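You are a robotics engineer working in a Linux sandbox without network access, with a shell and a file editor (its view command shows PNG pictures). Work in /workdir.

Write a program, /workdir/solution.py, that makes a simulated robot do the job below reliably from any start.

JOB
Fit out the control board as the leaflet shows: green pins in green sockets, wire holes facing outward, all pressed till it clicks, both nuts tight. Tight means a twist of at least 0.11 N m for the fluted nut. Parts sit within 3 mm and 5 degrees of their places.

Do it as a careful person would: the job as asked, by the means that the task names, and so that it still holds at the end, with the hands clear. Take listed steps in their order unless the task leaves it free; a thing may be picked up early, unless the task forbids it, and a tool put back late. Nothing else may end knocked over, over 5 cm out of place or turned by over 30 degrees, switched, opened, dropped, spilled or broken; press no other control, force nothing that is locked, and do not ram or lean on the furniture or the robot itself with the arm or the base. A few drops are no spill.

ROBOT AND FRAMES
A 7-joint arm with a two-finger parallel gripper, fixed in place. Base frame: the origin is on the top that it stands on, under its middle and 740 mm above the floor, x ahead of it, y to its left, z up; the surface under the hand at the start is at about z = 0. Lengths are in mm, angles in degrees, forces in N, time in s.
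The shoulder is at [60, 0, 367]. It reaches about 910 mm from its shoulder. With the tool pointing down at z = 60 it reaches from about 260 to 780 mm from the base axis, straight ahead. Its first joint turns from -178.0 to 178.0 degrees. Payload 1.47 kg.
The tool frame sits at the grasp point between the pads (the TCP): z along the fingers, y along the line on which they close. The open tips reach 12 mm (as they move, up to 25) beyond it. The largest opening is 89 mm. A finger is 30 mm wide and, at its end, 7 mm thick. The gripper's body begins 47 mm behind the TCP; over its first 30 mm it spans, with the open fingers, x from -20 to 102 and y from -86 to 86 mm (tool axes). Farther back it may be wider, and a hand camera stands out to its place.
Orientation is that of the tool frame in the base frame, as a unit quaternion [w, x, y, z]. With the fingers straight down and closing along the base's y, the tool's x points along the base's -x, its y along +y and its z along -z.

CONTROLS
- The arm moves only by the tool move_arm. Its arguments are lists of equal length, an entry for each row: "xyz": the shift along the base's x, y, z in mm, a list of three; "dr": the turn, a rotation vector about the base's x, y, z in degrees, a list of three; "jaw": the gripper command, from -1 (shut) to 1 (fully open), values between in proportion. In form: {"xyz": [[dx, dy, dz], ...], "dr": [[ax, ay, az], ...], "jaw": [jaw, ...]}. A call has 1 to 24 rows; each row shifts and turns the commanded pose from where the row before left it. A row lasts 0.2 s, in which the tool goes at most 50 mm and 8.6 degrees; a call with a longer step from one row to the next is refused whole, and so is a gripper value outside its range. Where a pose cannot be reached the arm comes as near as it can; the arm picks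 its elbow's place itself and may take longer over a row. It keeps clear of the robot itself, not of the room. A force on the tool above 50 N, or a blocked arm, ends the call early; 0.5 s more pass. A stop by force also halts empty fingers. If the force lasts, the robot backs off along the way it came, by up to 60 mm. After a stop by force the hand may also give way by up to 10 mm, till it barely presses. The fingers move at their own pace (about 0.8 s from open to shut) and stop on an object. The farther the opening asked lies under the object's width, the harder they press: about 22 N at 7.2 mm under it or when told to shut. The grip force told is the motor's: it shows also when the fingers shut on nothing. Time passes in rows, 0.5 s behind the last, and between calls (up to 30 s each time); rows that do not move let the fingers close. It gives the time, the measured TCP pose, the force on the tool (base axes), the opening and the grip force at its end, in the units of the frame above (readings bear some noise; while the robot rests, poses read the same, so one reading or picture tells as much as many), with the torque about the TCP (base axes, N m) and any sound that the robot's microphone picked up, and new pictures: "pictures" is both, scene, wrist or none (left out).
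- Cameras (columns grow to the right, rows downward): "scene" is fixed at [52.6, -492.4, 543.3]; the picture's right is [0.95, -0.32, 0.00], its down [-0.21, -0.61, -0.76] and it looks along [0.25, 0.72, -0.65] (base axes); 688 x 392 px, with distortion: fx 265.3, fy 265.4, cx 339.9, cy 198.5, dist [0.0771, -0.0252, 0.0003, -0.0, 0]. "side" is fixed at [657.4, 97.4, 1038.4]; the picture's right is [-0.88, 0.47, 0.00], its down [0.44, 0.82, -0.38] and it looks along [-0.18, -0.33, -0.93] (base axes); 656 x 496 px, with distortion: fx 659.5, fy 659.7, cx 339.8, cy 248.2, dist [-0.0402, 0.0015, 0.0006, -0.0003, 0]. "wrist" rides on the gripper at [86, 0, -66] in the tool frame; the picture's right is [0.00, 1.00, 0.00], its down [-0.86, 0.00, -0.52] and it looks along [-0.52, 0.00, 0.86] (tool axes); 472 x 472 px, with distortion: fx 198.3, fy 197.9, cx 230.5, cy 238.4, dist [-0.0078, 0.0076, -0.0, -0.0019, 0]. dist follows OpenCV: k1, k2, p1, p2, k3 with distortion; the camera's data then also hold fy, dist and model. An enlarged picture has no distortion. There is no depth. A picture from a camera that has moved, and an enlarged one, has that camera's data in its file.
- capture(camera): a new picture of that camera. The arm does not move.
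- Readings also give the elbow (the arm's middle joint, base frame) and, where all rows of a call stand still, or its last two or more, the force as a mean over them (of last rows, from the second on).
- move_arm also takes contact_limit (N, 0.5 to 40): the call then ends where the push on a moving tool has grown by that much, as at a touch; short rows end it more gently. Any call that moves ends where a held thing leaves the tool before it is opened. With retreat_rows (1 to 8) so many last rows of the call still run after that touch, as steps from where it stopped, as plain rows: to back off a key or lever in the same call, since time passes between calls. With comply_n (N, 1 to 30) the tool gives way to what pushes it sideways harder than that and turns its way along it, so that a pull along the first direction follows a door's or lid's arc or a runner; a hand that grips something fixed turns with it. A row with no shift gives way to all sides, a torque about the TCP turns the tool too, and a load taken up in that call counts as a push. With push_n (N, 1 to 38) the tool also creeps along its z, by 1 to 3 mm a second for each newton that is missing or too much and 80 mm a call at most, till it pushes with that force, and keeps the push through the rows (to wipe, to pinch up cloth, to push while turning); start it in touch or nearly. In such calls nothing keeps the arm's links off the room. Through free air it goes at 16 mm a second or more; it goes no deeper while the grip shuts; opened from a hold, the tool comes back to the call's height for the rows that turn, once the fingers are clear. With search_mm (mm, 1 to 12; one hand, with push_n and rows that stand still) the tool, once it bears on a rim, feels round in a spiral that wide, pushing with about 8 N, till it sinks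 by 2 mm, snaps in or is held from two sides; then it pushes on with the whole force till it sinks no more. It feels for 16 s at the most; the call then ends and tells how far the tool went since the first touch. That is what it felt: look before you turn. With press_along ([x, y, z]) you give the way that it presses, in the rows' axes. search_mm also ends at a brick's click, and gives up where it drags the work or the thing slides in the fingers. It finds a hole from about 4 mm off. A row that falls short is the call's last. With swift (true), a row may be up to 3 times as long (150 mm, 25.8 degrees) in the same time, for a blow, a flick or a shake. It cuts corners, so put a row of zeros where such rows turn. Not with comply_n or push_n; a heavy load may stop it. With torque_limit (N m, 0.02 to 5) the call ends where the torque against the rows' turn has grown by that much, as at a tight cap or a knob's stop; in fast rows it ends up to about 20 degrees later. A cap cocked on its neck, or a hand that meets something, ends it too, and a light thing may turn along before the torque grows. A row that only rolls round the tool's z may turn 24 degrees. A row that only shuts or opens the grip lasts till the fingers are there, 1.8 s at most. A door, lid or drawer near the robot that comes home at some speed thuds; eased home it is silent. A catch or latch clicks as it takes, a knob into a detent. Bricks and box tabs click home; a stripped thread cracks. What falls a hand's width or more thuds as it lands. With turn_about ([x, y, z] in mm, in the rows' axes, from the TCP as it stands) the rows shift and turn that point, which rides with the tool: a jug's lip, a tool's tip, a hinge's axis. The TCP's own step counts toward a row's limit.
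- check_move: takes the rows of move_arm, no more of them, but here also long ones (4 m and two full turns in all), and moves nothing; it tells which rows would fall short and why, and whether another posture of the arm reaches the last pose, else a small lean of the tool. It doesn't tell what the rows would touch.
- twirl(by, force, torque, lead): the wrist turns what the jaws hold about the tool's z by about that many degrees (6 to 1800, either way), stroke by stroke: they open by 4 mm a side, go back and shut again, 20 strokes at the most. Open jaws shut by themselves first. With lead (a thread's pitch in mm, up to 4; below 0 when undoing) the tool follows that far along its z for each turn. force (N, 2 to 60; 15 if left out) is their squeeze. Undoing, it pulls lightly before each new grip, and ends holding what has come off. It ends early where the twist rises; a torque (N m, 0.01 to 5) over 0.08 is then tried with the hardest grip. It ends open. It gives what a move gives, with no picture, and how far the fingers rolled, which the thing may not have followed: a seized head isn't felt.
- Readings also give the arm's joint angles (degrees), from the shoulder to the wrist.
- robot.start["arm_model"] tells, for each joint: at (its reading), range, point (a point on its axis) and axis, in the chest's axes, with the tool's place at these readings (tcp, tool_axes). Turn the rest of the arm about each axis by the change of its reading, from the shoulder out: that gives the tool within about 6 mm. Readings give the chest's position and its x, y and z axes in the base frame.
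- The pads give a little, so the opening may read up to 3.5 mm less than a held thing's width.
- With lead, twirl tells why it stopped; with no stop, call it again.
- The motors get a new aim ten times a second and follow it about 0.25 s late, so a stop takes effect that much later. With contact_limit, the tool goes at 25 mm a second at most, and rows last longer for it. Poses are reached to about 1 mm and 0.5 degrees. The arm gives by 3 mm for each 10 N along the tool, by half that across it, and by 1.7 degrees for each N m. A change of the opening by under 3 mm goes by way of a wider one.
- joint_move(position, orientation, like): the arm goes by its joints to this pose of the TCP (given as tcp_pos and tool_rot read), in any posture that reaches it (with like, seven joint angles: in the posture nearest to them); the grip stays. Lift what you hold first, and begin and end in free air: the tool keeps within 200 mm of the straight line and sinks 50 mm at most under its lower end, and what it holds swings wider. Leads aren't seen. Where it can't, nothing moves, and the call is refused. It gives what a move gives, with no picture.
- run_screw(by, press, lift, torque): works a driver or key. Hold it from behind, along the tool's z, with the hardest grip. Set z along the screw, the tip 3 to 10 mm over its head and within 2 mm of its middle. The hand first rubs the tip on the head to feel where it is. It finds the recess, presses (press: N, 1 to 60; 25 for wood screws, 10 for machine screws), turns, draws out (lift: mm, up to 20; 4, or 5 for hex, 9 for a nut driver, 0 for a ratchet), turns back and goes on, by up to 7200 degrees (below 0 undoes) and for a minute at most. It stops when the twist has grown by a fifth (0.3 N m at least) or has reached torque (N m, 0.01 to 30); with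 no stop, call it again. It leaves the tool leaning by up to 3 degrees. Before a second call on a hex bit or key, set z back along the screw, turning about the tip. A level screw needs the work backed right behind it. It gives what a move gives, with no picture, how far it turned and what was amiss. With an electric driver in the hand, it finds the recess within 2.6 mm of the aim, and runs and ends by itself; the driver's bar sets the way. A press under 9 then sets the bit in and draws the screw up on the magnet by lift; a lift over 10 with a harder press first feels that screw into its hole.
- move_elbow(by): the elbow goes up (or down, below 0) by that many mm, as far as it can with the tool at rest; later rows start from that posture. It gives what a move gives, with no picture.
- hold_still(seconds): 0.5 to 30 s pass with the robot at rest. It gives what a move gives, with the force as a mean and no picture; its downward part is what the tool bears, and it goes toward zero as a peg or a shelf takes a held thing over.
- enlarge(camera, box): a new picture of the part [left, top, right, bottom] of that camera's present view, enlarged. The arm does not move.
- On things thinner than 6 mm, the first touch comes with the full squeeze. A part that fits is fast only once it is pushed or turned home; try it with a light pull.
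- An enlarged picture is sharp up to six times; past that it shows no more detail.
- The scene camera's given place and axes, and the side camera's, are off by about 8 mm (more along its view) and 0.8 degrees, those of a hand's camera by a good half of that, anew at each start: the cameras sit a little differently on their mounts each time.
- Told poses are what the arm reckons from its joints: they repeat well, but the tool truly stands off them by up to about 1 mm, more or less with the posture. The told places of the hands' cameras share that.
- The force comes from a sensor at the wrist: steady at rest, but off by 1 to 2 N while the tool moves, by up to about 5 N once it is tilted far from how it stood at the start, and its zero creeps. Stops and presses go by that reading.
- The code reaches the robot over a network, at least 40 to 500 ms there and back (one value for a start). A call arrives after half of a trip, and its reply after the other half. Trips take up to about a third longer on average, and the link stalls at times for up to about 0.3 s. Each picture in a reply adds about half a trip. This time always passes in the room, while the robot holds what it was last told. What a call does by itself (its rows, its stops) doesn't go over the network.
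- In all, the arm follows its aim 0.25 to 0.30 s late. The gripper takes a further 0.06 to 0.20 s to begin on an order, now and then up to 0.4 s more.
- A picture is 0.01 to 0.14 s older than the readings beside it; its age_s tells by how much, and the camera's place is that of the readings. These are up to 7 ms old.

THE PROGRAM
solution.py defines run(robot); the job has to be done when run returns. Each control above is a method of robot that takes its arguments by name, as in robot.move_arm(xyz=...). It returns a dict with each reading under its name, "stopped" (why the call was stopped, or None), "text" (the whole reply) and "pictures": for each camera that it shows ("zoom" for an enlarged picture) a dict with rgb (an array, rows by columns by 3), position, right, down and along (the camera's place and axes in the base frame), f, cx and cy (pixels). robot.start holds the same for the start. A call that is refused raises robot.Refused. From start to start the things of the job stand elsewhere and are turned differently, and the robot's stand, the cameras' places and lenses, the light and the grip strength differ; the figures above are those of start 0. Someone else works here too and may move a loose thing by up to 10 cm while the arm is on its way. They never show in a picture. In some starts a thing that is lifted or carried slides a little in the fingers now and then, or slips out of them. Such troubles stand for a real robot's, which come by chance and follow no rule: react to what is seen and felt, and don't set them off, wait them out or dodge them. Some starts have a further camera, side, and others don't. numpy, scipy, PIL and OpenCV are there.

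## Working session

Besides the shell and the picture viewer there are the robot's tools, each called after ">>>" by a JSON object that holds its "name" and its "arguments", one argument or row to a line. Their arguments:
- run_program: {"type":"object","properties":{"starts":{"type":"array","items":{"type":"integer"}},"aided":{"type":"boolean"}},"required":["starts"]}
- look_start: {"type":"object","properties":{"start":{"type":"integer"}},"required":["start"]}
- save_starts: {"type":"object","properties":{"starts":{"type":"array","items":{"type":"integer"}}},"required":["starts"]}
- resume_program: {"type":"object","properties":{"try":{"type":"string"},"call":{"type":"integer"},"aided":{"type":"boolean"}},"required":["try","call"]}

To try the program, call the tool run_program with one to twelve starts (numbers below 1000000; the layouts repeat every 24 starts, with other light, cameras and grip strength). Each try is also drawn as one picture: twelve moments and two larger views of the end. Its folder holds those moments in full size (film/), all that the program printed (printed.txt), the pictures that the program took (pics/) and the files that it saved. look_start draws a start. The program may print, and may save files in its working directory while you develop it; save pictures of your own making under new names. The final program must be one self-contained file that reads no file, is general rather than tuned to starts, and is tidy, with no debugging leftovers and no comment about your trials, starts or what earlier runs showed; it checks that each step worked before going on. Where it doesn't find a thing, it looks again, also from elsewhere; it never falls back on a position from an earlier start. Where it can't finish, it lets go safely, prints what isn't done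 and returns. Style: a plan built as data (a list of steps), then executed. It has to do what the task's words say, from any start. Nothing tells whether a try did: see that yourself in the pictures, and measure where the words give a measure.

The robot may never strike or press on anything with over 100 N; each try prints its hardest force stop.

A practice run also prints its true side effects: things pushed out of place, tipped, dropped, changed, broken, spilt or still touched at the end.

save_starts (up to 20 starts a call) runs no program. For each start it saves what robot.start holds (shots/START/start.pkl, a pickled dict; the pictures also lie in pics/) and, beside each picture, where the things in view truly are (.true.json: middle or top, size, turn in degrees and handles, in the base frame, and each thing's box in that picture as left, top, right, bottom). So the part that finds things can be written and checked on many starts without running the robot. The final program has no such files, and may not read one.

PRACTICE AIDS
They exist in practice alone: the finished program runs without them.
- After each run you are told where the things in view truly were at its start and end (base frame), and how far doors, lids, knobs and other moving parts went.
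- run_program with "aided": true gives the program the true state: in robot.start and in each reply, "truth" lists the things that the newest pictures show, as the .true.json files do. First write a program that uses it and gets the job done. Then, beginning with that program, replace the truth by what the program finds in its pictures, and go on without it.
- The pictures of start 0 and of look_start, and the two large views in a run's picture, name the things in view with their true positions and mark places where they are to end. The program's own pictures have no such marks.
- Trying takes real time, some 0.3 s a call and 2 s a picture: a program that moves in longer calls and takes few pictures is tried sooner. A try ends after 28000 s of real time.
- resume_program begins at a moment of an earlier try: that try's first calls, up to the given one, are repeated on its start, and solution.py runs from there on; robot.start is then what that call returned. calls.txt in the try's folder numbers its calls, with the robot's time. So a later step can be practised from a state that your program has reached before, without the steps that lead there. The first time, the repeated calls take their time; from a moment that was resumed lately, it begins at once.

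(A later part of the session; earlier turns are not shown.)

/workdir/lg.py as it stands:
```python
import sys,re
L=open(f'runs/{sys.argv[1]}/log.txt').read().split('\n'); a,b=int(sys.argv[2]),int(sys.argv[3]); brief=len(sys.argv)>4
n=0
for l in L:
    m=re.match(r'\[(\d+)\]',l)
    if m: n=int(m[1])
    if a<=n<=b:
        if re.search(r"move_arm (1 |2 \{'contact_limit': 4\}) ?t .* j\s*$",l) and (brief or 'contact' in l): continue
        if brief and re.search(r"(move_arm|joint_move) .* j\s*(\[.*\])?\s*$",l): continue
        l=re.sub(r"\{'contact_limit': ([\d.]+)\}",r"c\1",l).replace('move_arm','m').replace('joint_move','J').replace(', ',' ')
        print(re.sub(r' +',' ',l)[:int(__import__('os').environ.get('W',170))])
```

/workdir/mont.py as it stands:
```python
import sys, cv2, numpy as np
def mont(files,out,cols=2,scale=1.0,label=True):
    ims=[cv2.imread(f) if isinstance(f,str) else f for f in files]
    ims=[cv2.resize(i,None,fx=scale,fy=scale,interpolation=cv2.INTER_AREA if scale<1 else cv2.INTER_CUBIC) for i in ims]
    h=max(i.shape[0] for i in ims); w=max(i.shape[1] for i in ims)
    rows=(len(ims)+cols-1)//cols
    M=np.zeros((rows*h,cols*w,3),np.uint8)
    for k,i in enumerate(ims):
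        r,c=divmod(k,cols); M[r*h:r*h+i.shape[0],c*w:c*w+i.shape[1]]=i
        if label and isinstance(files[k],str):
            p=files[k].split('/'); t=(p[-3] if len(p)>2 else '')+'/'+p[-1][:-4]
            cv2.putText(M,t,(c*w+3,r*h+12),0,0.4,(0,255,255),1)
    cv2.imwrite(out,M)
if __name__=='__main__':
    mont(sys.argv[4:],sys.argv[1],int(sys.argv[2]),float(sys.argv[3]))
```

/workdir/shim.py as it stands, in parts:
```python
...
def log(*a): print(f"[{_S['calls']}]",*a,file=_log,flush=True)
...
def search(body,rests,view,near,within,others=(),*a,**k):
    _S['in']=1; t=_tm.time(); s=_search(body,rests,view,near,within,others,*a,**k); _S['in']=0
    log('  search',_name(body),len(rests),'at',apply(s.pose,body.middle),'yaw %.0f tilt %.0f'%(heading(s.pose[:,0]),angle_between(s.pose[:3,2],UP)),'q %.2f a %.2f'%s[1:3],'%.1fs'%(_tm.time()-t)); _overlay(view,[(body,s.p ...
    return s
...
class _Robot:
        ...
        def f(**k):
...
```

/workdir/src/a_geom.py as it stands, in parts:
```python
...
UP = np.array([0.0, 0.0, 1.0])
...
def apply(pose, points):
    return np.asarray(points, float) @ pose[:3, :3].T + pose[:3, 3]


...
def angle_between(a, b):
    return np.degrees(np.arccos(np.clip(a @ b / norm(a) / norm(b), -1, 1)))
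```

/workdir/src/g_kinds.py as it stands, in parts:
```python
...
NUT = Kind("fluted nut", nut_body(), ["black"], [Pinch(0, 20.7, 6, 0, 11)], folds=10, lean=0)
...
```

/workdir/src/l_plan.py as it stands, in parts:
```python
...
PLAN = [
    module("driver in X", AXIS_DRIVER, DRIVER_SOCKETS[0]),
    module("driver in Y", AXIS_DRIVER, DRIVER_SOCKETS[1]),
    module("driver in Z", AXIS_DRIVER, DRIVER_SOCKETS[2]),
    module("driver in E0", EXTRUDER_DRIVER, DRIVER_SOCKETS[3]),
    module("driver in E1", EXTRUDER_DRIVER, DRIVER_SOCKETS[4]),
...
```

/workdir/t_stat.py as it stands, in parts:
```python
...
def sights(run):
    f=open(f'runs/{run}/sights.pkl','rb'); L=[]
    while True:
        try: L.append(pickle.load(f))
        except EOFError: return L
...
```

```bash
cd /workdir; W=210 python3 lg.py 022_start8 885 1035 b
```

```text
[886] sight BOARD d [ 0.04 -0.46 0.49] [ 0. 0.02 -0.03] q 0.72 a 0.80
[887] sight SPACER d [-0.04 0.18 -0.61] [ 0.17 -0.44 -0.12] q 0.84 a 0.92
[887] -- height_seen -0.6 TRUE tall spacer d [-1.25 -0.34 0.09] yaw 107.0 tilt 0 1s
[887] -- attempt DONE second spacer 42s
[887] -- standing_in False 0s
[887] -- choose fan bracket: at [ 354.88 -327.39 7.01] lean 0/0 w 45.8 area 121 0s
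[891] sight BRACKET d [-1.17 0.3 -0. ] [ 0. 0. -0.26] q 0.53 a 0.97
[891] search BRACKET 3 at [ 353.51 -327.12 6.93] yaw -92 tilt 0 q 0.54 a 0.97 0.3s
[891] sight BRACKET d [-0.14 -0.25 -0.23] [ 0.94 0.14 -0.05] q 0.57 a 0.97
[891] -- look_again TRUE fan bracket d [-0.71 0.09 -0.01] yaw -92.0 tilt 0 1s
[893] sight BRACKET d [-0.06 0.16 0. ] [0. 0. 0.15] q 0.59 a 0.95
[893] -- look_again TRUE fan bracket d [-0.66 -0.07 -0.01] yaw -92.0 tilt 0 1s
[897] m 9 c2.5 t 1271.7 [354.5 -326.9 22.9] F [-0.8 0.9 1.0] w 52.8 0.2 j stopped in row 9: TOUCH 
[900] sight BRACKET d [0.3 0.08 0. ] [ 0. -0. -0.06] q 0.54 a 0.89
[900] -- close_on vs plan [ 0.74 0.3 -0.99 -0. -0.12 0.06] marks 311 z 0.4 TRUE fan bracket d [-1.76 0.03 0.13] yaw -92.0 tilt 0 5s
[905] slide [-0.06 0. -0.05] pitch 0.0 gain 0.000 n 311 0.5s
[905] -- check_hold TRUE fan bracket d [-0.03 -0.98 -0.31] yaw -8.0 tilt 1 1s
[906] sight BOARD d [-0.52 0.63 -0.47] [-0.05 0.03 -0.02] q 0.81 a 0.70
[908] slide [0. 0. 0.] pitch 0.0 gain 0.000 n 311 0.5s
[908] -- check_hold TRUE fan bracket d [ 0.56 -1.39 -0.12] yaw -8.0 tilt 1 1s
[909] sight BOARD d [ 0.07 -0.06 -0.49] [-0.05 0.03 -0. ] q 0.85 a 0.67
[910] -- line_up home 69.8 7s
[911] m 24 c5 t 1293.5 [513.9 -283.2 85.0] F [-1.2 1.1 0.7] w 45.9 27.8 j stopped in row 5: TOUCH 
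[913] slide [0. 0. 0.] pitch 0.0 gain 0.000 n 310 0.5s
[913] -- check_hold TRUE fan bracket d [ 0.13 -1.09 -0.65] yaw -8.0 tilt 1 1s
[914] m 4 {'push_n': 5 'search_mm': 3 'press_along': [0 0 -1]} t 1313.5 [508.5 -280.9 70.6] F [-3.0 -1.3 5.3] w 46.5 28.0 j {'the tool went since the first touch': [-5.5 2.9 -0.8]} 
[915] m 9 c2.5 t 1315.0 [508.2 -280.9 70.6] F [-0.9 0.2 1.7] w 46.5 27.5 j stopped in row 4: TOUCH 
[917] slide [-0.06 0. -0.05] pitch 0.0 gain 0.001 n 307 0.6s
[917] -- check_hold TRUE fan bracket d [-0.03 -0.28 -0.06] yaw -8.0 tilt 0 1s
[919] slide [-0.28 0. -0.25] pitch 0.0 gain 0.009 n 311 0.6s
[919] -- check_hold TRUE fan bracket d [-0.17 -0.71 -0.06] yaw -8.0 tilt 0 1s
[920] sight BOARD d [ 0.77 1.18 -0.63] [-0.01 -0.02 0.22] q 0.67 a 0.49
[922] slide [-0.28 0. -0.25] pitch 0.0 gain 0.005 n 311 0.6s
[922] -- check_hold TRUE fan bracket d [ 0.09 -0.84 0.41] yaw -6.0 tilt 0 1s
[923] sight BOARD d [-0.12 0.13 -0.51] [-0.05 0.01 0.05] q 0.70 a 0.57
[925] -- line_up home 69.8 8s
[926] m 24 c5 t 1327.0 [516.1 -282.1 85.0] F [-0.9 0.9 1.0] w 46.5 27.1 j stopped in row 6: TOUCH 
[928] slide [-0.22 0. -0.2 ] pitch 0.0 gain 0.003 n 310 0.6s
[928] -- check_hold TRUE fan bracket d [ 0.18 -1.23 0.52] yaw -7.0 tilt 0 1s
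[929] m 4 {'push_n': 5 'search_mm': 3 'press_along': [0 0 -1]} t 1345.7 [518.6 -281.2 78.7] F [-2.3 0.2 5.0] w 45.9 27.3 j {'the tool went since the first touch': [2.2 1.3 -6.2]} 
[930] m 19 c2.5 t 1347.0 [518.7 -280.1 78.9] F [-1.0 0.2 2.0] w 45.9 28.0 j stopped in row 4: TOUCH 
[932] slide [-0.06 0. -0.05] pitch -2.0 gain 0.060 n 311 0.7s
[932] -- check_hold TRUE fan bracket d [-0.66 -0.73 0.81] yaw -6.0 tilt 5 1s
[934] slide [-0.06 0. -0.05] pitch -2.0 gain 0.063 n 311 0.6s
[934] -- check_hold TRUE fan bracket d [-0.63 -0.94 0.39] yaw -6.0 tilt 5 1s
[935] sight BOARD d [ 0.15 -0.19 -0.59] [-0.02 0. -0.04] q 0.70 a 0.55
[937] slide [-0.12 0. -0.11] pitch -1.5 gain 0.058 n 311 0.5s
[937] -- check_hold TRUE fan bracket d [ 0.19 -0.96 -0.04] yaw -7.0 tilt 1 1s
[938] sight BOARD d [-0.17 0.15 -0.46] [-0.04 0. 0.05] q 0.70 a 0.56
[939] -- line_up home 69.8 6s
[940] m 24 c5 t 1357.1 [515.1 -282.5 86.1] F [-0.4 0.7 0.7] w 45.9 27.4 j stopped in row 6: TOUCH 
[942] slide [ 0.06 0. -0.34] pitch -1.0 gain 0.037 n 311 0.6s
[942] -- check_hold TRUE fan bracket d [-0.79 -0.98 0.23] yaw -7.0 tilt 1 1s
[943] m 4 {'push_n': 5 'search_mm': 3 'press_along': [0 0 -1]} t 1365.6 [517.5 -284.6 78.5] F [-0.4 0.9 1.4] w 45.9 27.5 j stopped in row 4: it sank and bears again or is held from two sides {'the tool went sin
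[944] m 19 c2.5 t 1366.8 [517.7 -284.6 78.5] F [-0.6 0.9 1.1] w 45.9 27.4 j stopped in row 3: TOUCH 
[946] slide [-0.22 0. -0.2 ] pitch -1.0 gain 0.026 n 310 0.6s
[946] -- check_hold TRUE fan bracket d [-0.66 -0.59 -0.08] yaw -7.0 tilt 5 1s
[947] !! attempt TROUBLE the part found no way in
[951] slide [0.04 0. 0.04] pitch -1.0 gain 0.025 n 311 0.7s
[951] -- check_hold TRUE fan bracket d [-1.69 0.22 0.46] yaw -92.0 tilt 1 1s
[954] m 13 c2.5 t 1388.7 [352.9 -328.0 23.7] F [-0.8 0.9 1.0] w 45.9 27.5 j stopped in row 9: TOUCH 
[958] sight BRACKET d [ 0.08 -0.84 -0. ] [ 0. -0. -0.18] q 0.52 a 0.99
[958] search BRACKET 3 at [ 353.92 -327.89 6.93] yaw 87 tilt 0 q 0.51 a 0.98 0.4s
[958] sight BRACKET d [-0.09 -0.27 -0.55] [ 0.54 -0.36 0. ] q 0.54 a 0.98
[958] -- look_again TRUE fan bracket d [-0.73 -0.12 0.13] yaw -92.0 tilt 0 1s
[958] -- set_down 14s
[962] sight BOARD d [ 0.02 -0.32 -0.29] [ 0.05 -0.06 0.03] q 0.60 a 0.44
[962] -- recover 19s
[962] -- standing_in False 0s
[962] -- choose fan bracket: at [ 353.73 -327.88 6.87] lean 0/0 w 45.8 area 121 0s
[966] sight BRACKET d [ 0.16 0.32 -0. ] [ 0. 0. -0.32] q 0.53 a 0.97
[966] search BRACKET 3 at [ 353.94 -327.53 6.97] yaw -93 tilt 0 q 0.53 a 0.97 0.4s
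[966] sight BRACKET d [-0.03 -0.32 -0.33] [ 0.87 0.06 -0.05] q 0.57 a 0.98
[966] -- look_again TRUE fan bracket d [-0.89 -0.44 0.13] yaw -92.0 tilt 0 1s
[968] sight BRACKET d [-0.01 -0.04 -0. ] [0. 0. 0.07] q 0.57 a 0.96
[968] -- look_again TRUE fan bracket d [-0.88 -0.4 0.13] yaw -92.0 tilt 0 1s
[971] m 8 c2.5 t 1415.2 [353.9 -327.6 22.3] F [-0.5 1.0 0.7] w 52.8 0.0 j stopped in row 8: TOUCH 
[974] sight BRACKET d [ 0.09 -0.18 -0. ] [ 0. 0. -0.08] q 0.55 a 0.90
[974] -- close_on vs plan [ 0.52 0.1 -0.66 0. -0.11 0.08] marks 315 z 0.1 TRUE fan bracket d [-1.12 0.06 0.44] yaw -92.0 tilt 0 4s
[979] slide [-0.1 0. 5.12] pitch -0.5 gain 0.313 n 315 0.6s
[979] -- check_hold SLID [-0.11 0. 5.06][ 0. -0.5 -0. ] TRUE fan bracket d [-0.23 0.94 0.77] yaw 173.0 tilt 0 1s
[980] sight BOARD d [-0.58 -0.85 -0.48] [ 0.04 -0.04 -0.07] q 0.67 a 0.44
[982] slide [0.72 0. 3.44] pitch 0.5 gain 0.309 n 315 0.6s
[982] -- check_hold SLID [0.73 0. 3.5 ][0. 0.5 0. ] TRUE fan bracket d [-0.89 1.09 -1.07] yaw 172.0 tilt 1 1s
[983] sight BOARD d [-0.11 -0.12 -0.58] [ 0.04 -0.03 0.05] q 0.70 a 0.26
[987] -- line_up home 73.6 12s
[988] m 24 c5 t 1436.9 [513.3 -283.1 90.7] F [-1.3 1.3 2.5] w 45.9 27.5 j stopped in row 5: TOUCH 
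[990] slide [0.55 0. 3.3 ] pitch 0.5 gain 0.300 n 315 0.6s
[990] -- check_hold SLID [0.56 0. 3.36][0. 0.5 0. ] TRUE fan bracket d [-0.28 1.33 -1.58] yaw 173.0 tilt 1 1s
[991] m 4 {'push_n': 5 'search_mm': 3 'press_along': [0 0 -1]} t 1455.6 [509.8 -282.4 90.2] F [-0.6 0.8 3.4] w 45.9 27.2 j {'the tool went since the first touch': [-3.3 1.0 -0.7]} 
[992] m 24 c2.5 t 1456.9 [510.0 -283.1 90.1] F [-0.8 1.3 2.6] w 45.9 27.7 j stopped in row 4: TOUCH 
[994] slide [0.92 0. 3.22] pitch 0.5 gain 0.316 n 315 0.6s
[994] -- check_hold SLID [0.93 0. 3.28][0. 0.5 0. ] TRUE fan bracket d [-0.84 1.09 -1.01] yaw 172.0 tilt 0 1s
[996] slide [0.95 0. 2.85] pitch 1.0 gain 0.304 n 315 0.6s
[996] -- check_hold SLID [0.97 0. 2.97][ 0. 1. -0.] TRUE fan bracket d [-0.68 1.33 -1.33] yaw 172.0 tilt 0 1s
[997] sight BOARD d [ 0.06 -0.13 -0.59] [ 0.02 -0.03 -0.01] q 0.70 a 0.26
[999] slide [0.61 0. 3.35] pitch 0.5 gain 0.327 n 315 0.8s
[999] -- check_hold SLID [0.62 0. 3.41][0. 0.5 0. ] TRUE fan bracket d [-0.55 1.12 -1.49] yaw 173.0 tilt 0 1s
[1000] sight BOARD d [ 0.01 0.08 -0.64] [ 0.03 -0.04 -0.01] q 0.69 a 0.28
[1002] -- line_up home 73.4 8s
[1003] m 24 c5 t 1467.0 [513.6 -282.8 89.9] F [-0.8 1.0 1.5] w 45.9 27.3 j stopped in row 4: TOUCH 
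[1005] slide [0.72 0. 3.44] pitch 0.5 gain 0.289 n 315 0.6s
[1005] -- check_hold SLID [0.73 0. 3.5 ][0. 0.5 0. ] TRUE fan bracket d [-0.46 0.92 -0.67] yaw 172.0 tilt 0 1s
[1006] m 4 {'push_n': 5 'search_mm': 3 'press_along': [0 0 -1]} t 1481.3 [514.6 -283.0 83.6] F [-0.1 0.9 1.4] w 45.9 27.6 j stopped in row 4: it sank and bears again or is held from two sides {'the tool went si
[1007] m 21 c2.5 t 1482.7 [514.6 -283.3 83.6] F [-0.4 1.0 1.2] w 45.9 27.3 j stopped in row 4: TOUCH 
[1009] slide [0.8 0. 2.71] pitch 2.5 gain 0.288 n 315 0.6s
[1009] -- check_hold SLID [0.85 0. 3.03][-0. 2.5 -0. ] TRUE fan bracket d [-1.07 1.32 -1.58] yaw 173.0 tilt 5 1s
[1013] sight BOARD d [-1.83 0.55 -0.63] [ 0.05 -0.03 0.5 ] q 0.67 a 0.45
[1014] sight BRACKET d [ 0.02 -0.1 -0.46] [-0. 0.1 -0.23] q 0.32 a 0.86
[1014] -- height_seen -0.5 TRUE fan bracket d [ 3.81 -1.36 8.72] yaw 173.0 tilt 5 1s
[1014] -- attempt DONE fan bracket 100s
[1014] -- standing_in False 0s
[1014] -- choose first nut: at [ 206.27 -323.69 6.01] lean 0/0 w 20.7 area 53 0s
[1018] sight NUT d [ 1.7 -2.71 0. ] [-0. -0. -0.68] q 0.79 a 0.71
[1018] search NUT 1 at [ 207.96 -326.38 6.05] yaw -2 tilt 0 q 0.79 a 0.71 0.3s
[1018] sight NUT d [-0.04 0.17 0.47] [-0.37 -0.28 0.12] q 0.80 a 0.71
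[1018] -- look_again TRUE fluted nut d [-0.96 0.4 -0.01] yaw -38.0 tilt 0 1s
[1020] sight NUT d [ 0.16 0.3 -0. ] [-0. -0. 0.43] q 0.82 a 0.74
[1020] -- look_again TRUE fluted nut d [-1.12 0.1 -0.01] yaw -38.0 tilt 0 1s
[1024] m 8 c2.5 t 1505.2 [208.5 -325.3 25.1] F [-0.3 0.9 0.9] w 27.3 0.0 j stopped in row 8: TOUCH 
[1027] sight NUT d [-0.11 0.22 -0. ] [-0. 0. 0.03] q 0.75 a 0.66
[1027] -- close_on vs plan [ 0.6 -0.05 -1.22 0. -0.01 -0.03] marks 378 z 0.2 TRUE fluted nut d [-1.34 -0.31 0.26] yaw -38.0 tilt 0 4s
[1032] slide [0.06 0. 0.06] pitch 0.5 gain 0.018 n 378 0.6s
[1032] -- check_hold TRUE fluted nut d [-0.6 -0.21 -0.27] yaw -43.0 tilt 0 1s
[1033] sight BOARD d [ 1.03 0.62 -0.74] [0.03 0.01 0.09] q 0.33 a 0.23
[1033] !! line_up TROUBLE the board is not where it was seen
[1033] !! attempt TROUBLE the board is not where it was seen
```

View /workdir/runs/022_start8/film.png

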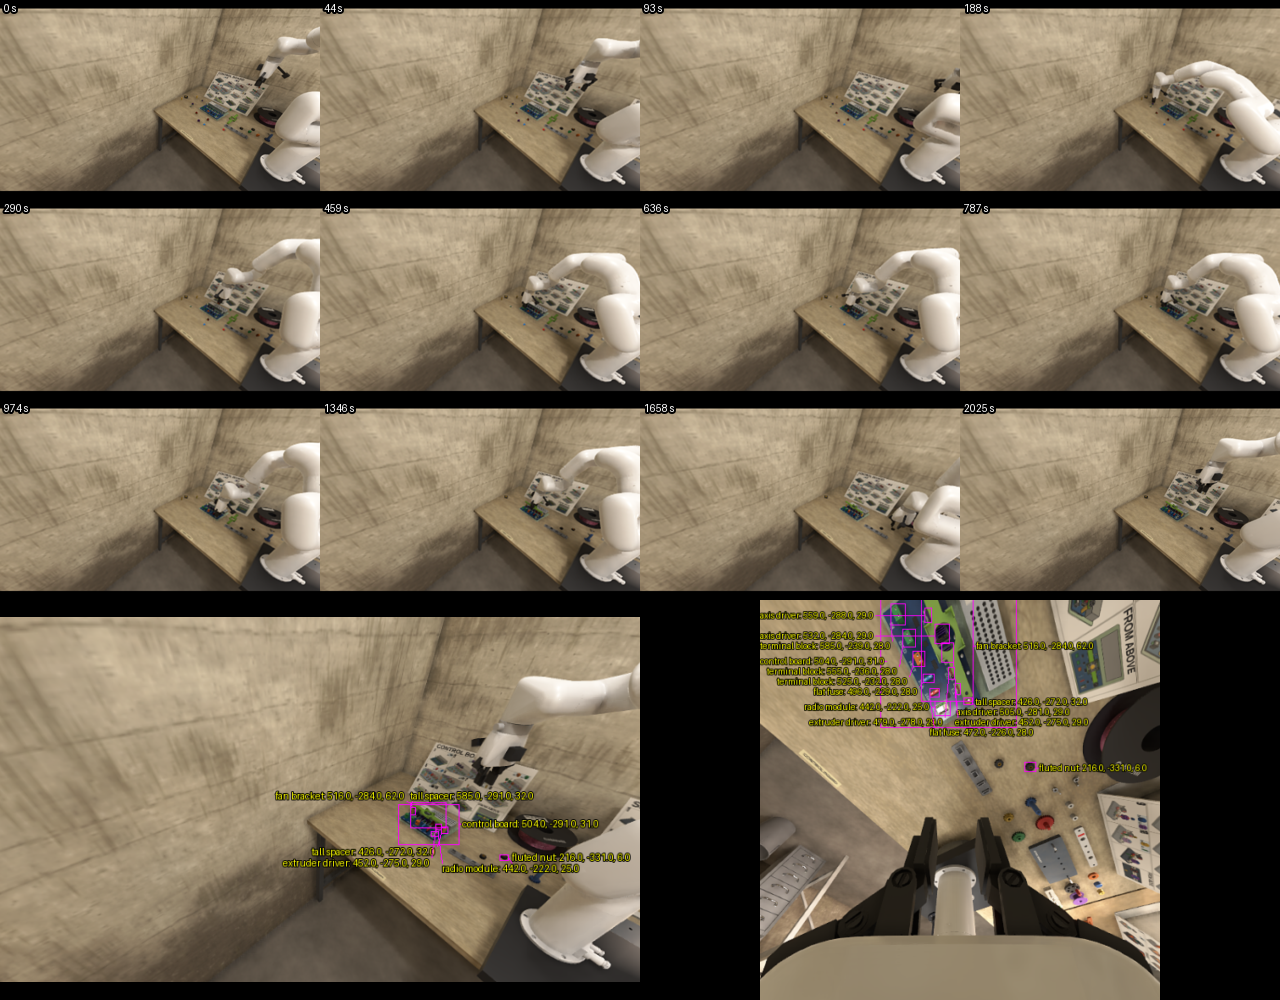

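```bash
cd /workdir; cat t_ins.py; python3 t_ins.py 020_start0 020_start1 020_start2 020_start4 021_start5 021_start7 022_start8 022_start9 022_start10 022_start11 2>&1 | grep -i "bracket\|spacer\|start" | cut -c1-250
```

```text
import sys,re
for run in sys.argv[1:]:
    out=[]; cur=''
    for l in open(f'runs/{run}/log.txt'):
        if '-- line_up' in l: home=float(re.search(r'home ([\d.]+)',l)[1]); cur+=' |'
        m=re.search(r"move_arm \d+ \{'(contact_limit': (?:9|10|11|12|14|20|5|4.5)|push_n': \d+, 'search)[^}]*\} t \S+ \[(\S+), (\S+), (\S+)\]",l)
        if m and cur and 'row' in l and ('push' in m[1] or cur.endswith('|') or float(m[1].split()[-1])>5.5):
            went=re.search(r"first touch': (\[.*?\])",l)
            cur+=(' S'+(went[1].replace(' ','') if went else '') if 'push' in m[1] else ' c'+m[1].split()[-1])+('' if '14' in m[1] or '20' in m[1] else '@%.1f'%(float(m[4])-home))
        if 'heard' in l: cur+='*'+re.search(r"'heard': '(.*?)'",l)[1]
        if 'attempt TROUBLE' in l: cur+=' !!'
        if 'DONE' in l: out.append(l.split('DONE')[1].rsplit(' ',1)[0].replace('terminal block in','T').replace('driver in','D').replace('fuse in','F')+cur); cur=''
    print(run,';'.join(out))
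020_start0  D X | c9@0.8*snap; D Y | c9@0.5*snap; D Z | c9@6.4 S[-0.6,0.9,-5.1]@1.3*snap*pop !!*snap*pop !! | c9@-0.4*snap; D E0 | c9@0.8*snap; D E1 | c9@0.2*snap; T IN | c9@6.9 S[-0.7,0.6,-4.6]@1.9 c14*snap; T BED | c9@1.6 c14*snap; T HOT | c9@2.6 c
020_start1  D X | c9@0.9*snap; D Y | c9@1.3*snap; D Z | c9@0.8*snap; D E0 | c9@0.8*snap; D E1 | c9@0.9*snap; T IN | c9@2.4 c14*snap; T BED | c9@3.5 c14*snap; T HOT !! | c9@2.3 c14*snap; F 15A | c9@3.7*snap; F 10A | c9@3.8*snap
020_start2  D X | c9@1.1*snap; D Y | c9@1.2*snap; D Z | c9@1.2 c14 !! | c9@0.7*snap; D E0 | c9@1.2*snap; D E1 | c9@0.8*snap; T IN | c9@2.1 c14*snap
020_start4  D X | c9@-0.5*snap; D Y !! | c9@-0.6*snap; D Z | c9@-0.8*snap; D E0 | c9@-0.8*snap; D E1 | c9@-0.7*snap; T IN | c9@0.9 c14*snap; T BED | c9@0.5 c14*snap; T HOT | c9@1.6 c14*snap; F 15A | c9@3.1 c14*snap; F 10A*pop | c9@3.1 c14*snap; radio
021_start5  D X | c9@-0.4*snap; D Y | c9@5.2 S[0.7,0.7,-5.8]@-1.0 | c9@-0.5*snap; D Z | c9@-0.6*snap; D E0 | c9@-0.5*snap; D E1 | c9@-0.4*snap; T IN | c9@0.7 c14*snap; T BED | c9@0.2 c14*snap; T HOT | c9@0.5 c14*snap; F 15A !! | c9@3.1 | c9@3.4 | c9@
021_start7  D X !! | c9@0.0*snap; D Y | c9@0.9*snap; D Z !! | c9@0.7*snap; D E0 | c9@0.1*snap; D E1 | c9@-0.1*snap; T IN !! | c9@1.5 c14*snap; T BED | c9@1.6 c14*snap; T HOT | c9@1.7 c14*snap; F 15A | c9@2.8 c14*snap; F 10A | c9@3.8 c14*snap; radio m
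022_start8  D X | c9@1.4*snap; D Y | c9@1.5*snap; D Z | c9@1.3*snap; D Z | c9@8.0 S[-0.3,1.5,-5.2]@1.9*snap*pop c14 c20 !! c14 c20; D E0*snap; D E1 | c9@1.3*snap; T IN | c9@9.5 S[-3.9,1.6,-6.3]@2.8 c14*snap; T BED | c9@8.1 S[-1.0,0.9,-5.0]@3.2 c14*sn
022_start9  D X | c9@0.4*snap; D Y | c9@0.2*snap; D Z !! | c9@0.7*snap; D E0 | c9@0.0*snap; D E1 | c9@0.4*snap; T IN !! | c9@2.1 c14*snap; T BED | c9@6.5 S[-2.9,-0.2,0.0]@2.7 c14*snap; T HOT | c9@2.1 c14*snap; F 15A | c9@5.2 S[-0.3,0.6,-4.0]@1.1*snap
022_start10  D X | c9@6.0 S[-0.3,0.5,-3.7]@-0.2*snap; D Y | c9@1.0*snap; D Z | c9@-0.2*snap; D E0 | c9@6.0 S[-1.0,3.0,-5.2]@-0.1*snap*pop c14*snap; D Z; D E0; D E1 | c9@0.7*snap; T IN | c9@1.9 c14*snap; T BED | c9@1.6 c14*snap; T HOT | c9@1.7 c14*sna
022_start11  D X | c9@0.3*snap; D Y | c9@0.3*snap; D Z | c9@4.5 S[-0.6,-0.5,-4.4]@0.4*snap*pop c14*snap; D Y; D Z; D E0 !! | c9@0.6*snap; D E1 | c9@0.5*snap; T IN | c9@2.9 c14*snap; T BED | c9@2.2 c14*snap; T HOT | c9@2.5 c14*snap; F 15A | c9@2.5 c14
```

```bash
cd /workdir; python3 t_ins.py 020_start0 020_start1 020_start2 020_start4 021_start5 021_start7 022_start8 022_start9 022_start10 022_start11 2>&1 | sed 's/c9@//g; s/\*snap/*/g; s/ module//; s/first /1/g; s/second /2/g' 
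```

```text
020_start0  D X | 0.8*; D Y | 0.5*; D Z | 6.4 S[-0.6,0.9,-5.1]@1.3**pop !!**pop !! | -0.4*; D E0 | 0.8*; D E1 | 0.2*; T IN | 6.9 S[-0.7,0.6,-4.6]@1.9 c14*; T BED | 1.6 c14*; T HOT | 2.6 c14*; F 15A | 3.3 c14*; F 10A | 2.9*; radio | 4.4 S[0.3,2.3,-2.8]@1.4*; 1spacer | c5@0.4; 2spacer | c5@46.1 S[2.3,-0.5,-46.6]@-0.5; fan bracket | c5@-0.1
020_start1  D X | 0.9*; D Y | 1.3*; D Z | 0.8*; D E0 | 0.8*; D E1 | 0.9*; T IN | 2.4 c14*; T BED | 3.5 c14*; T HOT !! | 2.3 c14*; F 15A | 3.7*; F 10A | 3.8*
020_start2  D X | 1.1*; D Y | 1.2*; D Z | 1.2 c14 !! | 0.7*; D E0 | 1.2*; D E1 | 0.8*; T IN | 2.1 c14*
020_start4  D X | -0.5*; D Y !! | -0.6*; D Z | -0.8*; D E0 | -0.8*; D E1 | -0.7*; T IN | 0.9 c14*; T BED | 0.5 c14*; T HOT | 1.6 c14*; F 15A | 3.1 c14*; F 10A*pop | 3.1 c14*; radio | 4.0 S[0.0,-0.1,-3.1]@0.6*; 1spacer | c5@-1.0; 2spacer | c5@31.8; fan bracket | c5@-1.1; 1nut |; 2nut |; fan | -0.6*
021_start5  D X | -0.4*; D Y | 5.2 S[0.7,0.7,-5.8]@-1.0 | -0.5*; D Z | -0.6*; D E0 | -0.5*; D E1 | -0.4*; T IN | 0.7 c14*; T BED | 0.2 c14*; T HOT | 0.5 c14*; F 15A !! | 3.1 | 3.4 | 3.1*; F 10A | 5.1 S[-0.5,1.3,-4.3]@0.5*; radio | 2.9 | 3.6*; 1spacer | c5@-0.6; 2spacer | c5@-0.4; fan bracket | c5@-0.4; 1nut |; 2nut |; fan | -0.3*
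021_start7  D X !! | 0.0*; D Y | 0.9*; D Z !! | 0.7*; D E0 | 0.1*; D E1 | -0.1*; T IN !! | 1.5 c14*; T BED | 1.6 c14*; T HOT | 1.7 c14*; F 15A | 2.8 c14*; F 10A | 3.8 c14*; radio | 4.3 S[0.1,2.2,-2.6]@1.5*; 1spacer | c5@45.4 S[-1.1,1.2,-0.1]@0.4; 2spacer | c5@0.3; fan bracket | c5@0.2; 1nut |; 2nut | !!; fan | -0.1*
022_start8  D X | 1.4*; D Y | 1.5*; D Z | 1.3*; D Z | 8.0 S[-0.3,1.5,-5.2]@1.9**pop c14 c20 !! c14 c20; D E0*; D E1 | 1.3*; T IN | 9.5 S[-3.9,1.6,-6.3]@2.8 c14*; T BED | 8.1 S[-1.0,0.9,-5.0]@3.2 c14*; T HOT | 8.4 S[-0.8,0.6,-5.3]@3.2 c14*; F 15A | 3.4 c14*; F 10A | 4.3 c14*; radio | 5.5 c14 c20 !! !! | 6.0 S[-0.1,1.6,-4.6]@0.9*; 1spacer | c5@1.5; 2spacer !! | c5@-0.3; fan bracket | c5@15.2 | c5@15.2 | c5@16.3 S[2.2,-2.0,-7.1]@8.7 !! | c5@17.1 | c5@16.5 S[0.2,0.4,-6.7]@10.2
022_start9  D X | 0.4*; D Y | 0.2*; D Z !! | 0.7*; D E0 | 0.0*; D E1 | 0.4*; T IN !! | 2.1 c14*; T BED | 6.5 S[-2.9,-0.2,0.0]@2.7 c14*; T HOT | 2.1 c14*; F 15A | 5.2 S[-0.3,0.6,-4.0]@1.1*; F 10A | 5.6 S[-0.2,0.7,-3.9]@1.4*; radio | 3.1 c14 c20*; 1spacer | c5@0.5; 2spacer | c5@-0.3; fan bracket | c5@0.4; 1nut |; 2nut |; fan | 0.3*
022_start10  D X | 6.0 S[-0.3,0.5,-3.7]@-0.2*; D Y | 1.0*; D Z | -0.2*; D E0 | 6.0 S[-1.0,3.0,-5.2]@-0.1**pop c14*; D Z; D E0; D E1 | 0.7*; T IN | 1.9 c14*; T BED | 1.6 c14*; T HOT | 1.7 c14*; F 15A | 2.3 c14*; F 10A | 3.6 c14*; radio | 4.9 S[-2.8,-2.9,-3.0]@1.6 c14*; 1spacer | c5@45.9 S[-1.6,1.2,-45.8]@0.2; 2spacer | c5@-0.7; fan bracket | c5@14.0 S[-0.2,0.4,-13.7]@0.3; 1nut |; 2nut |; fan | 0.4*
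022_start11  D X | 0.3*; D Y | 0.3*; D Z | 4.5 S[-0.6,-0.5,-4.4]@0.4**pop c14*; D Y; D Z; D E0 !! | 0.6*; D E1 | 0.5*; T IN | 2.9 c14*; T BED | 2.2 c14*; T HOT | 2.5 c14*; F 15A | 2.5 c14*; F 10A | 2.7 c14*; radio | 3.8 c14 c20 !! c14*; 1spacer | c5@0.2; 2spacer | c5@-0.1; fan bracket | c5@0.8; 1nut |; 2nut |; fan | 0.4*
```

```bash
cd /workdir; cat dev.py | head -40; cat > t_err.py <<'E'
import sys,re,pickle,numpy as np
from numpy.linalg import inv,norm
src=''.join(open(f'src/{f}').read() for f in sorted(__import__('os').listdir('src')) if f.endswith('.py')); exec(src)
np.set_printoptions(suppress=True,precision=1,linewidth=200)
def load(p):
    out=[]
    with open(p,'rb') as f:
        while True:
            try: out.append(pickle.load(f))
            except EOFError: return out
for run in sys.argv[1:]:
    S=load(f'runs/{run}/sights.pkl'); L=open(f'runs/{run}/log.txt').read().split('\n')
    rows=[]; felt=[float(m[1]) for l in L for m in [re.search(r'close_on.* z ([-\d.]+) ',l)] if m and abs(float(m[1])-0.5)>0.01 and abs(float(m[1]))<2.4]
    bz=[s['pose'][2,3] for s in S if s['name']=='BOARD' and s['who']=='check_board']
    print(run,'board z %.2f'%np.mean(bz),'felt',np.array(felt))
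    step=None
    for i,l in enumerate(L):
        m=re.search(r'-- choose (.*?):',l)
        if m: step=[s for s in PLAN if s.name==m[1]][0]
        if '-- line_up' in l and step.kind is not NUT:
            c0=int(re.match(r'\[(\d+)',l)[1]); pos=None
            for l2 in L[i+1:i+12]:
                m=re.search(r"^\[(\d+)\] move_arm \d+ \{'(contact_limit|push_n)': [\d.]+.*?\} t \S+ \[(\S+), (\S+), (\S+)\]",l2)
                if re.search(r"move_arm 1 +t .* w .* 0\.\d j",l2) or 'line_up' in l2 or 'TROUBLE' in l2: break
                if m: pos=np.array([float(x) for x in m.groups()[2:]]); c1=int(m[1])
            held=[s for s in S if s['who']=='close_on' and s['call']<c0][-1]
            last=[s for s in S if s['who']=='check_board' and s['call']<=c0][-1]
            nxt=[s for s in S if s['who']=='check_board' and s['call']>c1]
            if not nxt or pos is None: continue
            tool=last['tool'].copy(); tool[:3,3]=pos
            part=tool@inv(held['tool'])@held['pose']; body=step.kind.body
            e=apply(part,body.middle)-apply(nxt[0]['pose']@step.seat,body.middle)
            e0=apply(part,body.middle)-apply(last['pose']@step.seat,body.middle)
            print('   %-22s lean %2.0f  tool-frame err after'%(step.name,angle_between(tool[:3,2],-UP)),np.r_[e[:2]@tool[:2,0]/norm(tool[:2,0]),e[:2]@tool[:2,1],e[2]],'before',np.r_[e0[:2]@tool[:2,0]/norm(tool[:2,0]),e0[:2]@tool[:2,1]])
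E
python3 t_err.py 022_start8 021_start5 022_start10
```

```text
import pickle,numpy as np,cv2
np.set_printoptions(suppress=True,linewidth=160,precision=2)
from mont import mont
def load(*names,g=None):
    g={} if g is None else g
    for n in names: exec(compile(open(f'/workdir/src/{n}.py').read(),n,'exec'),g)
    return g
def told(p):
    M=np.c_[p['right'],p['down'],p['along']]; u,s,v=np.linalg.svd(M); T=np.eye(4); T[:3,:3]=u@v; T[:3,3]=p['position']; return T
def overlay(g,view,rgb,scene,which=None,S=2,crop=None):
    im=cv2.resize((255*(rgb[:,:,::-1]/255.)**0.75).astype(np.uint8),None,fx=S,fy=S,interpolation=cv2.INTER_CUBIC)
    for k in (range(len(scene)) if which is None else which):
        b,p=scene[k]
        e=g['visible_edges'](b,p,[s for i,s in enumerate(scene) if i!=k],view,step=3)
        for u,c in zip(e.pixels,e.contrast):
            cv2.circle(im,tuple(np.round((u+0.5)*S-0.5).astype(int)),0 if S<2 else 1,(0,255,255) if np.abs(c).sum()>0 else (255,255,0),-1)
    if crop:
        b,p=scene[0]; u=view.project(g['apply'](p,b.points))*S; c=(u.min(0)+u.max(0))/2; h=(u.max(0)-u.min(0)).max()*0.6
        im=cv2.warpAffine(im,np.array([[2*h/crop,0,c[0]-h],[0,2*h/crop,c[1]-h]]),(crop,crop),flags=cv2.INTER_LINEAR|cv2.WARP_INVERSE_MAP)
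    return im
022_start8 board z -0.56 felt [-0.6 -0.6  0.4  0.1  0.2  0.2  0.3  0.1  0.   0.3  0.3  0.3  0.1  0.2]
   driver in X            lean  0  tool-frame err after [ 0.7 -0.7  1.1] before [ 1.  -0.3]
   driver in Y            lean  0  tool-frame err after [ 1.4 -0.8  1.7] before [ 1.4 -0.7]
   driver in Z            lean  0  tool-frame err after [1.  0.2 1.4] before [1.2 0.2]
   driver in E0           lean  1  tool-frame err after [1.2 0.7 3.9] before [ 0.9 -0.6]
   driver in E1           lean  0  tool-frame err after [ 1.  -0.2  1.4] before [0.9 0.1]
   terminal block in IN   lean  0  tool-frame err after [1.1 1.9 2.9] before [2.3 0.5]
   terminal block in BED  lean  0  tool-frame err after [1.8 0.  3. ] before [ 1.6 -1.1]
   terminal block in HOT  lean  2  tool-frame err after [1.5 0.3 3.9] before [ 1.2 -0.8]
   fuse in 15A            lean 30  tool-frame err after [-0.   1.5  3.4] before [1.3 0.1]
   fuse in 10A            lean 30  tool-frame err after [-0.5  1.6  4.3] before [1.  0.2]
   radio module           lean  0  tool-frame err after [-0.3  0.6  0.6] before [-0.5 -0.5]
   radio module           lean  0  tool-frame err after [ 2.  -0.7  0.9] before [ 1.8 -1.4]
   first spacer           lean 15  tool-frame err after [ 0.7 -0.3  1.5] before [ 0.6 -0.3]
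   second spacer          lean 30  tool-frame err after [-0.1  0.7 -0.7] before [-0.2  0.3]
   fan bracket            lean  0  tool-frame err after [ 7.3  0.7 25.1] before [6.8 1.9]
   fan bracket            lean  0  tool-frame err after [-3.   3.4 25.6] before [-3.2  3.2]
   fan bracket            lean  0  tool-frame err after [-2.9 -0.2 25.4] before [-2.5 -1.5]
   fan bracket            lean  1  tool-frame err after [-2.9 -0.3 29.4] before [-2.8 -0.2]
   fan bracket            lean  1  tool-frame err after [ 2.8  0.4 13.6] before [0.8 0.1]
021_start5 board z 0.83 felt [0.3 0.4 0.4]
   driver in X            lean  0  tool-frame err after [-0.   0.1 -0.3] before [0.  0.1]
   driver in Y            lean  0  tool-frame err after [ 0.1 -3.  17. ] before [ 0.2 -3.2]
   driver in Y            lean  0  tool-frame err after [-0.8  0.6 -0.7] before [-0.8  0.6]
   driver in Z            lean  0  tool-frame err after [-0.6  0.6 -0.7] before [-0.3  0.8]
   driver in E0           lean  0  tool-frame err after [ 0.  -0.3 -0.5] before [ 0.2 -0.4]
   driver in E1           lean  0  tool-frame err after [ 0.2 -0.  -0.3] before [0.1 0.1]
   terminal block in IN   lean  0  tool-frame err after [ 0.1 -0.7  0.7] before [ 0.2 -0. ]
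   terminal block in BED  lean  0  tool-frame err after [-0.5 -0.7  0.2] before [-0.4  0.1]
   terminal block in HOT  lean  0  tool-frame err after [-0.1 -0.2  0.1] before [-0.1  0.5]
   fuse in 15A            lean 30  tool-frame err after [-0.6  0.1 14.9] before [-0.7  0.1]
   fuse in 15A            lean 30  tool-frame err after [-0.4 -0.6 14. ] before [-0.2 -0.8]
   fuse in 15A            lean 30  tool-frame err after [-0.3 -1.   3.2] before [-0.8 -0.2]
   fuse in 10A            lean 30  tool-frame err after [0.8 0.3 0.7] before [0.6 0.6]
   radio module           lean  0  tool-frame err after [-1.6 -0.7 12.9] before [-1.5 -0.9]
   radio module           lean  0  tool-frame err after [-0.9 -0.2 -2. ] before [-1.1 -0.6]
   first spacer           lean  0  tool-frame err after [-0.6 -0.5 -0.5] before [-0.6 -0.3]
   second spacer          lean  0  tool-frame err after [-0.1  0.  -0.4] before [-0.4  0. ]
   fan bracket            lean  0  tool-frame err after [ 0.   0.4 -0.1] before [-0.1  0.3]
   fan                    lean 15  tool-frame err after [-0.7  0.1 -0.7] before [-0.3  0. ]
022_start10 board z 0.60 felt [0.4 0.6 0.4]
   driver in X            lean  0  tool-frame err after [ 0.7 -0.7 -0.1] before [ 0.6 -0.7]
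   driver in Y            lean  0  tool-frame err after [-0.  -0.6  0.8] before [ 0.1 -0.7]
   driver in Z            lean 15  tool-frame err after [-0.  -1.1 -0.2] before [-0.2 -1.5]
   driver in E0           lean  0  tool-frame err after [ 2.7 -0.6  0.1] before [ 2.3 -1.3]
   driver in E1           lean 30  tool-frame err after [-0.1  0.4  0.8] before [-0.1  0.7]
   terminal block in IN   lean  0  tool-frame err after [0.1 1.4 2.3] before [0.9 0.1]
   terminal block in BED  lean  0  tool-frame err after [0.1 1.2 1.9] before [ 0.3 -0.1]
   terminal block in HOT  lean  0  tool-frame err after [0.1 1.7 2.3] before [0.7 0.5]
   fuse in 15A            lean 31  tool-frame err after [-0.7  1.9  3.3] before [0.3 0.6]
   fuse in 10A            lean 30  tool-frame err after [0.5 2.1 3.9] before [1.  0.6]
   radio module           lean  0  tool-frame err after [1.4 0.3 1.8] before [-3.  -2.5]
   first spacer           lean  0  tool-frame err after [1.3 0.4 0.2] before [1.4 0.6]
   second spacer          lean  0  tool-frame err after [ 0.6  0.2 -0.4] before [0.4 0.2]
   fan bracket            lean  0  tool-frame err after [0.5 0.7 0.2] before [0.3 0.8]
   fan                    lean  0  tool-frame err after [-0.1 -0.5  0.2] before [-0.2 -0.4]
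```

```bash
cd /workdir; python3 t_err.py 020_start0 020_start1 020_start2 020_start4 021_start5 021_start6 021_start7 021_start8 022_start8 022_start9 022_start10 022_start11 2>&1 | python3 -c "
import sys,re,numpy as np
np.set_printoptions(precision=2,suppress=True)
rows=[];head=None
def out():
    if head:
        r=np.array(rows)
        print(head[:100]); print('      drivers median err',np.median(r[:,:3],axis=0) if len(r) else '', 'before',np.median(r[:,3:],axis=0) if len(r) else '')
for l in sys.stdin:
    if not l.startswith(' '): out(); head=l.strip(); rows=[]
    elif 'driver' in l: rows.append([float(x) for x in re.findall(r'-?\d+\.\d*',l)])
out()
"; grep -h "survey" runs/02[012]*/log.txt
```

```text
020_start0 board z 0.12 felt [ 0.2 -0.   0.   0.2  0.3  0.3  0.1]
      drivers median err [0.3  0.35 0.65] before [0.35 0.3 ]
020_start1 board z -0.06 felt [0.8 0.8 0.8 0.8 0.8 0.8]
      drivers median err [ 0.3 -0.1  0.9] before [0.3 0. ]
020_start2 board z -0.30 felt []
      drivers median err [0.4  0.05 1.  ] before [0.4  0.35]
020_start4 board z 0.92 felt [1.  0.3 0.4 0.4]
      drivers median err [-0.4 -0.2 -0.6] before [-0.3  0. ]
021_start5 board z 0.83 felt [0.3 0.4 0.4]
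      drivers median err [ 0.    0.05 -0.4 ] before [0.05 0.1 ]
021_start6 board z 0.14 felt []
      drivers median err [-0.2  -0.2   0.65] before [ 0.05 -0.25]
021_start7 board z -0.00 felt [0.1 0.2 0.4]
      drivers median err [-0.5  0.2  0.8] before [0.1 0. ]
021_start8 board z -0.07 felt []
      drivers median err [ 0.4 -0.6  1.2] before [ 0.5 -0.4]
022_start8 board z -0.56 felt [-0.6 -0.6  0.4  0.1  0.2  0.2  0.3  0.1  0.   0.3  0.3  0.3  0.1  0.2
      drivers median err [ 1.  -0.2  1.4] before [ 1.  -0.3]
022_start9 board z 0.17 felt [ 0.2  0.3 -0. ]
      drivers median err [-0.8 -0.5  0.4] before [-0.8 -0.4]
022_start10 board z 0.60 felt [0.4 0.6 0.4]
      drivers median err [ 0.  -0.6  0.1] before [ 0.1 -0.7]
022_start11 board z 0.35 felt [0.8 0.6 1. ]
      drivers median err [0.  0.  0.5] before [0.2 0.3]
[165] -- survey 17 parts, err [1.15 2.24 9.22 0.06 0.31 0.02] 112s
[176] -- survey 17 parts, err [ 0.11 -3.49 -7.58 -0.06  0.53  0.08] 120s
[173] -- survey 17 parts, err [-0.61 -3.09  3.87 -0.27  0.23 -0.35] 128s
[181] -- survey 17 parts, err [-4.55 -0.13 11.01 -0.36  0.03  0.71] 123s
[170] -- survey 17 parts, err [ 1.99  1.03  6.84 -0.12 -0.13 -0.75] 130s
[165] -- survey 17 parts, err [ 2.32 -2.46  2.16 -0.08  0.14  0.12] 118s
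[154] -- survey 17 parts, err [-0.27 -3.62 -3.48 -0.15  0.29 -0.26] 111s
[185] -- survey 17 parts, err [-0.02  4.44  1.02  0.11 -0.02 -0.  ] 133s
[167] -- survey 17 parts, err [ 3.42  2.09  8.52  0.32 -0.27  0.23] 117s
[197] -- survey 17 parts, err [-3.67  8.7  -8.15 -0.61 -0.13 -0.33] 125s
[181] -- survey 17 parts, err [ 0.06  4.48  1.54  0.13 -0.05  0.09] 114s
[168] -- survey 17 parts, err [ 0.61  3.25  4.08 -0.28 -0.05 -0.02] 121s
```

```bash
cd /workdir; for r in 022_start10 022_start11 022_start8 020_start0; do n=$(grep -n "'pop'" runs/$r/log.txt | head -1 | sed 's/.*:\[\([0-9]*\)\].*/\1/'); echo == $r $n; W=250 python3 lg.py $r $((n-7)) $((n+2)) | grep -v "sight\|slide "; done
```

```text
== 022_start10 287
[282] -- line_up home 54.0 10s
[283] m 20 c9 t 377.0 [403.4 -265.4 60.0] F [-0.4 -0.1 1.0] w 8.8 28.5 j stopped in row 11: TOUCH 
[284] m 1 t 378.0 [402.2 -265.1 59.6] F [0.2 -0.3 -0.2] w 8.8 28.2 j 
[285] -- check_hold TRUE extruder driver d [-0.8 1.98 -0.07] yaw 172.0 tilt 0 1s
[286] m 4 {'push_n': 9 'search_mm': 3 'press_along': [0 0 -1]} t 387.8 [401.6 -262.4 53.9] F [0.9 0.4 -0.3] w 9.2 28.1 j stopped in row 4: it sank and bears again or is held from two sides {'the tool went since the first touch': [-1.0 3.0 -5.2] 'hear
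[287] m 1 t 389.0 [401.7 -262.5 53.9] F [0.6 -0.2 -0.4] w 16.0 0.1 j {'heard': 'pop'} 
[288] m 6 c8 t 391.0 [401.8 -260.8 78.8] F [0.5 -0.2 -0.8] w 16.0 0.0 j 
[289] m 4 t 392.6 [401.8 -256.8 144.2] F [0.1 -0.2 -0.4] w 16.0 0.1 j 
== 022_start11 280
[275] -- line_up home 58.3 9s
[276] m 19 c9 t 257.5 [523.4 -278.7 62.8] F [1.5 -1.6 0.2] w 8.8 21.4 j stopped in row 14: TOUCH 
[277] m 1 t 258.3 [523.2 -278.6 63.3] F [0.7 -1.5 1.6] w 8.8 22.4 j 
[278] -- check_hold TRUE axis driver d [ 1.47 -1.79 -0.69] yaw -96.0 tilt 0 1s
[279] m 4 {'push_n': 9 'search_mm': 3 'press_along': [0 0 -1]} t 266.1 [522.2 -279.0 58.7] F [-0.1 -1.6 0.8] w 8.8 21.2 j stopped in row 4: it sank and bears again or is held from two sides {'the tool went since the first touch': [-0.6 -0.5 -4.4] 'he
[280] m 1 t 267.1 [522.0 -278.9 58.5] F [-0.2 0.1 0.0] w 16.0 0.1 j {'heard': 'pop'} 
[281] m 6 c8 t 268.9 [535.0 -279.9 80.7] F [-0.2 -0.2 -0.1] w 16.0 0.1 j 
[282] m 4 t 270.3 [557.3 -281.4 138.9] F [-0.1 0.1 -0.1] w 16.0 0.0 j 
== 022_start8 293
[288] -- line_up home 54.7 8s
[289] m 18 c9 t 300.7 [488.7 -289.2 62.7] F [-0.5 0.6 1.0] w 8.7 27.3 j stopped in row 8: TOUCH 
[290] m 1 t 301.5 [487.9 -288.4 62.6] F [0.1 0.2 -0.3] w 8.7 27.6 j 
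[291] -- check_hold SLID [0.38 0. 2.37][ 0. -0. -0.] TRUE extruder driver d [-1.17 -0.7 -0.6 ] yaw 174.0 tilt 0 1s
[292] m 4 {'push_n': 9 'search_mm': 3 'press_along': [0 0 -1]} t 312.1 [488.0 -287.2 56.6] F [-0.5 0.7 1.0] w 9.3 28.3 j stopped in row 4: it sank and bears again or is held from two sides {'the tool went since the first touch': [-0.3 1.5 -5.2] 'hear
[293] m 1 t 313.1 [487.9 -287.1 56.5] F [-0.5 0.3 0.0] w 15.9 0.1 j {'heard': 'pop'} 
[294] m 6 c8 t 314.9 [488.0 -287.1 81.8] F [0.1 0.3 -0.1] w 15.9 0.0 j 
[295] m 4 t 316.3 [488.4 -285.5 146.4] F [-0.1 0.4 -0.1] w 15.9 0.0 j 
== 020_start0 247
[240] m 3 c4 t 277.9 [455.1 -258.4 61.7] F [0.6 0.7 -0.4] w 9.0 22.2 j 
[243] -- line_up home 54.0 15s
[244] m 18 c9 t 283.5 [454.6 -260.0 60.4] F [0.3 0.4 0.8] w 9.0 22.0 j stopped in row 9: TOUCH 
[245] -- check_hold TRUE axis driver d [ 1.13 0.55 -0.97] yaw 176.0 tilt 0 2s
[246] m 4 {'push_n': 9 'search_mm': 3 'press_along': [0 0 -1]} t 293.6 [454.3 -259.4 55.3] F [1.8 0.5 -0.5] w 9.3 21.8 j stopped in row 4: it sank and bears again or is held from two sides {'the tool went since the first touch': [-0.6 0.9 -5.1] 'hear
[247] m 1 t 295.2 [454.4 -259.3 55.2] F [0.5 0.5 -0.6] w 16.0 0.0 j {'heard': 'pop'} 
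[248] m 7 c8 t 297.3 [454.0 -259.0 80.1] F [0.5 0.4 -0.2] w 16.0 0.0 j 
[249] m 4 t 298.7 [453.5 -259.2 145.7] F [0.7 0.2 -0.6] w 16.0 0.1 j 
```

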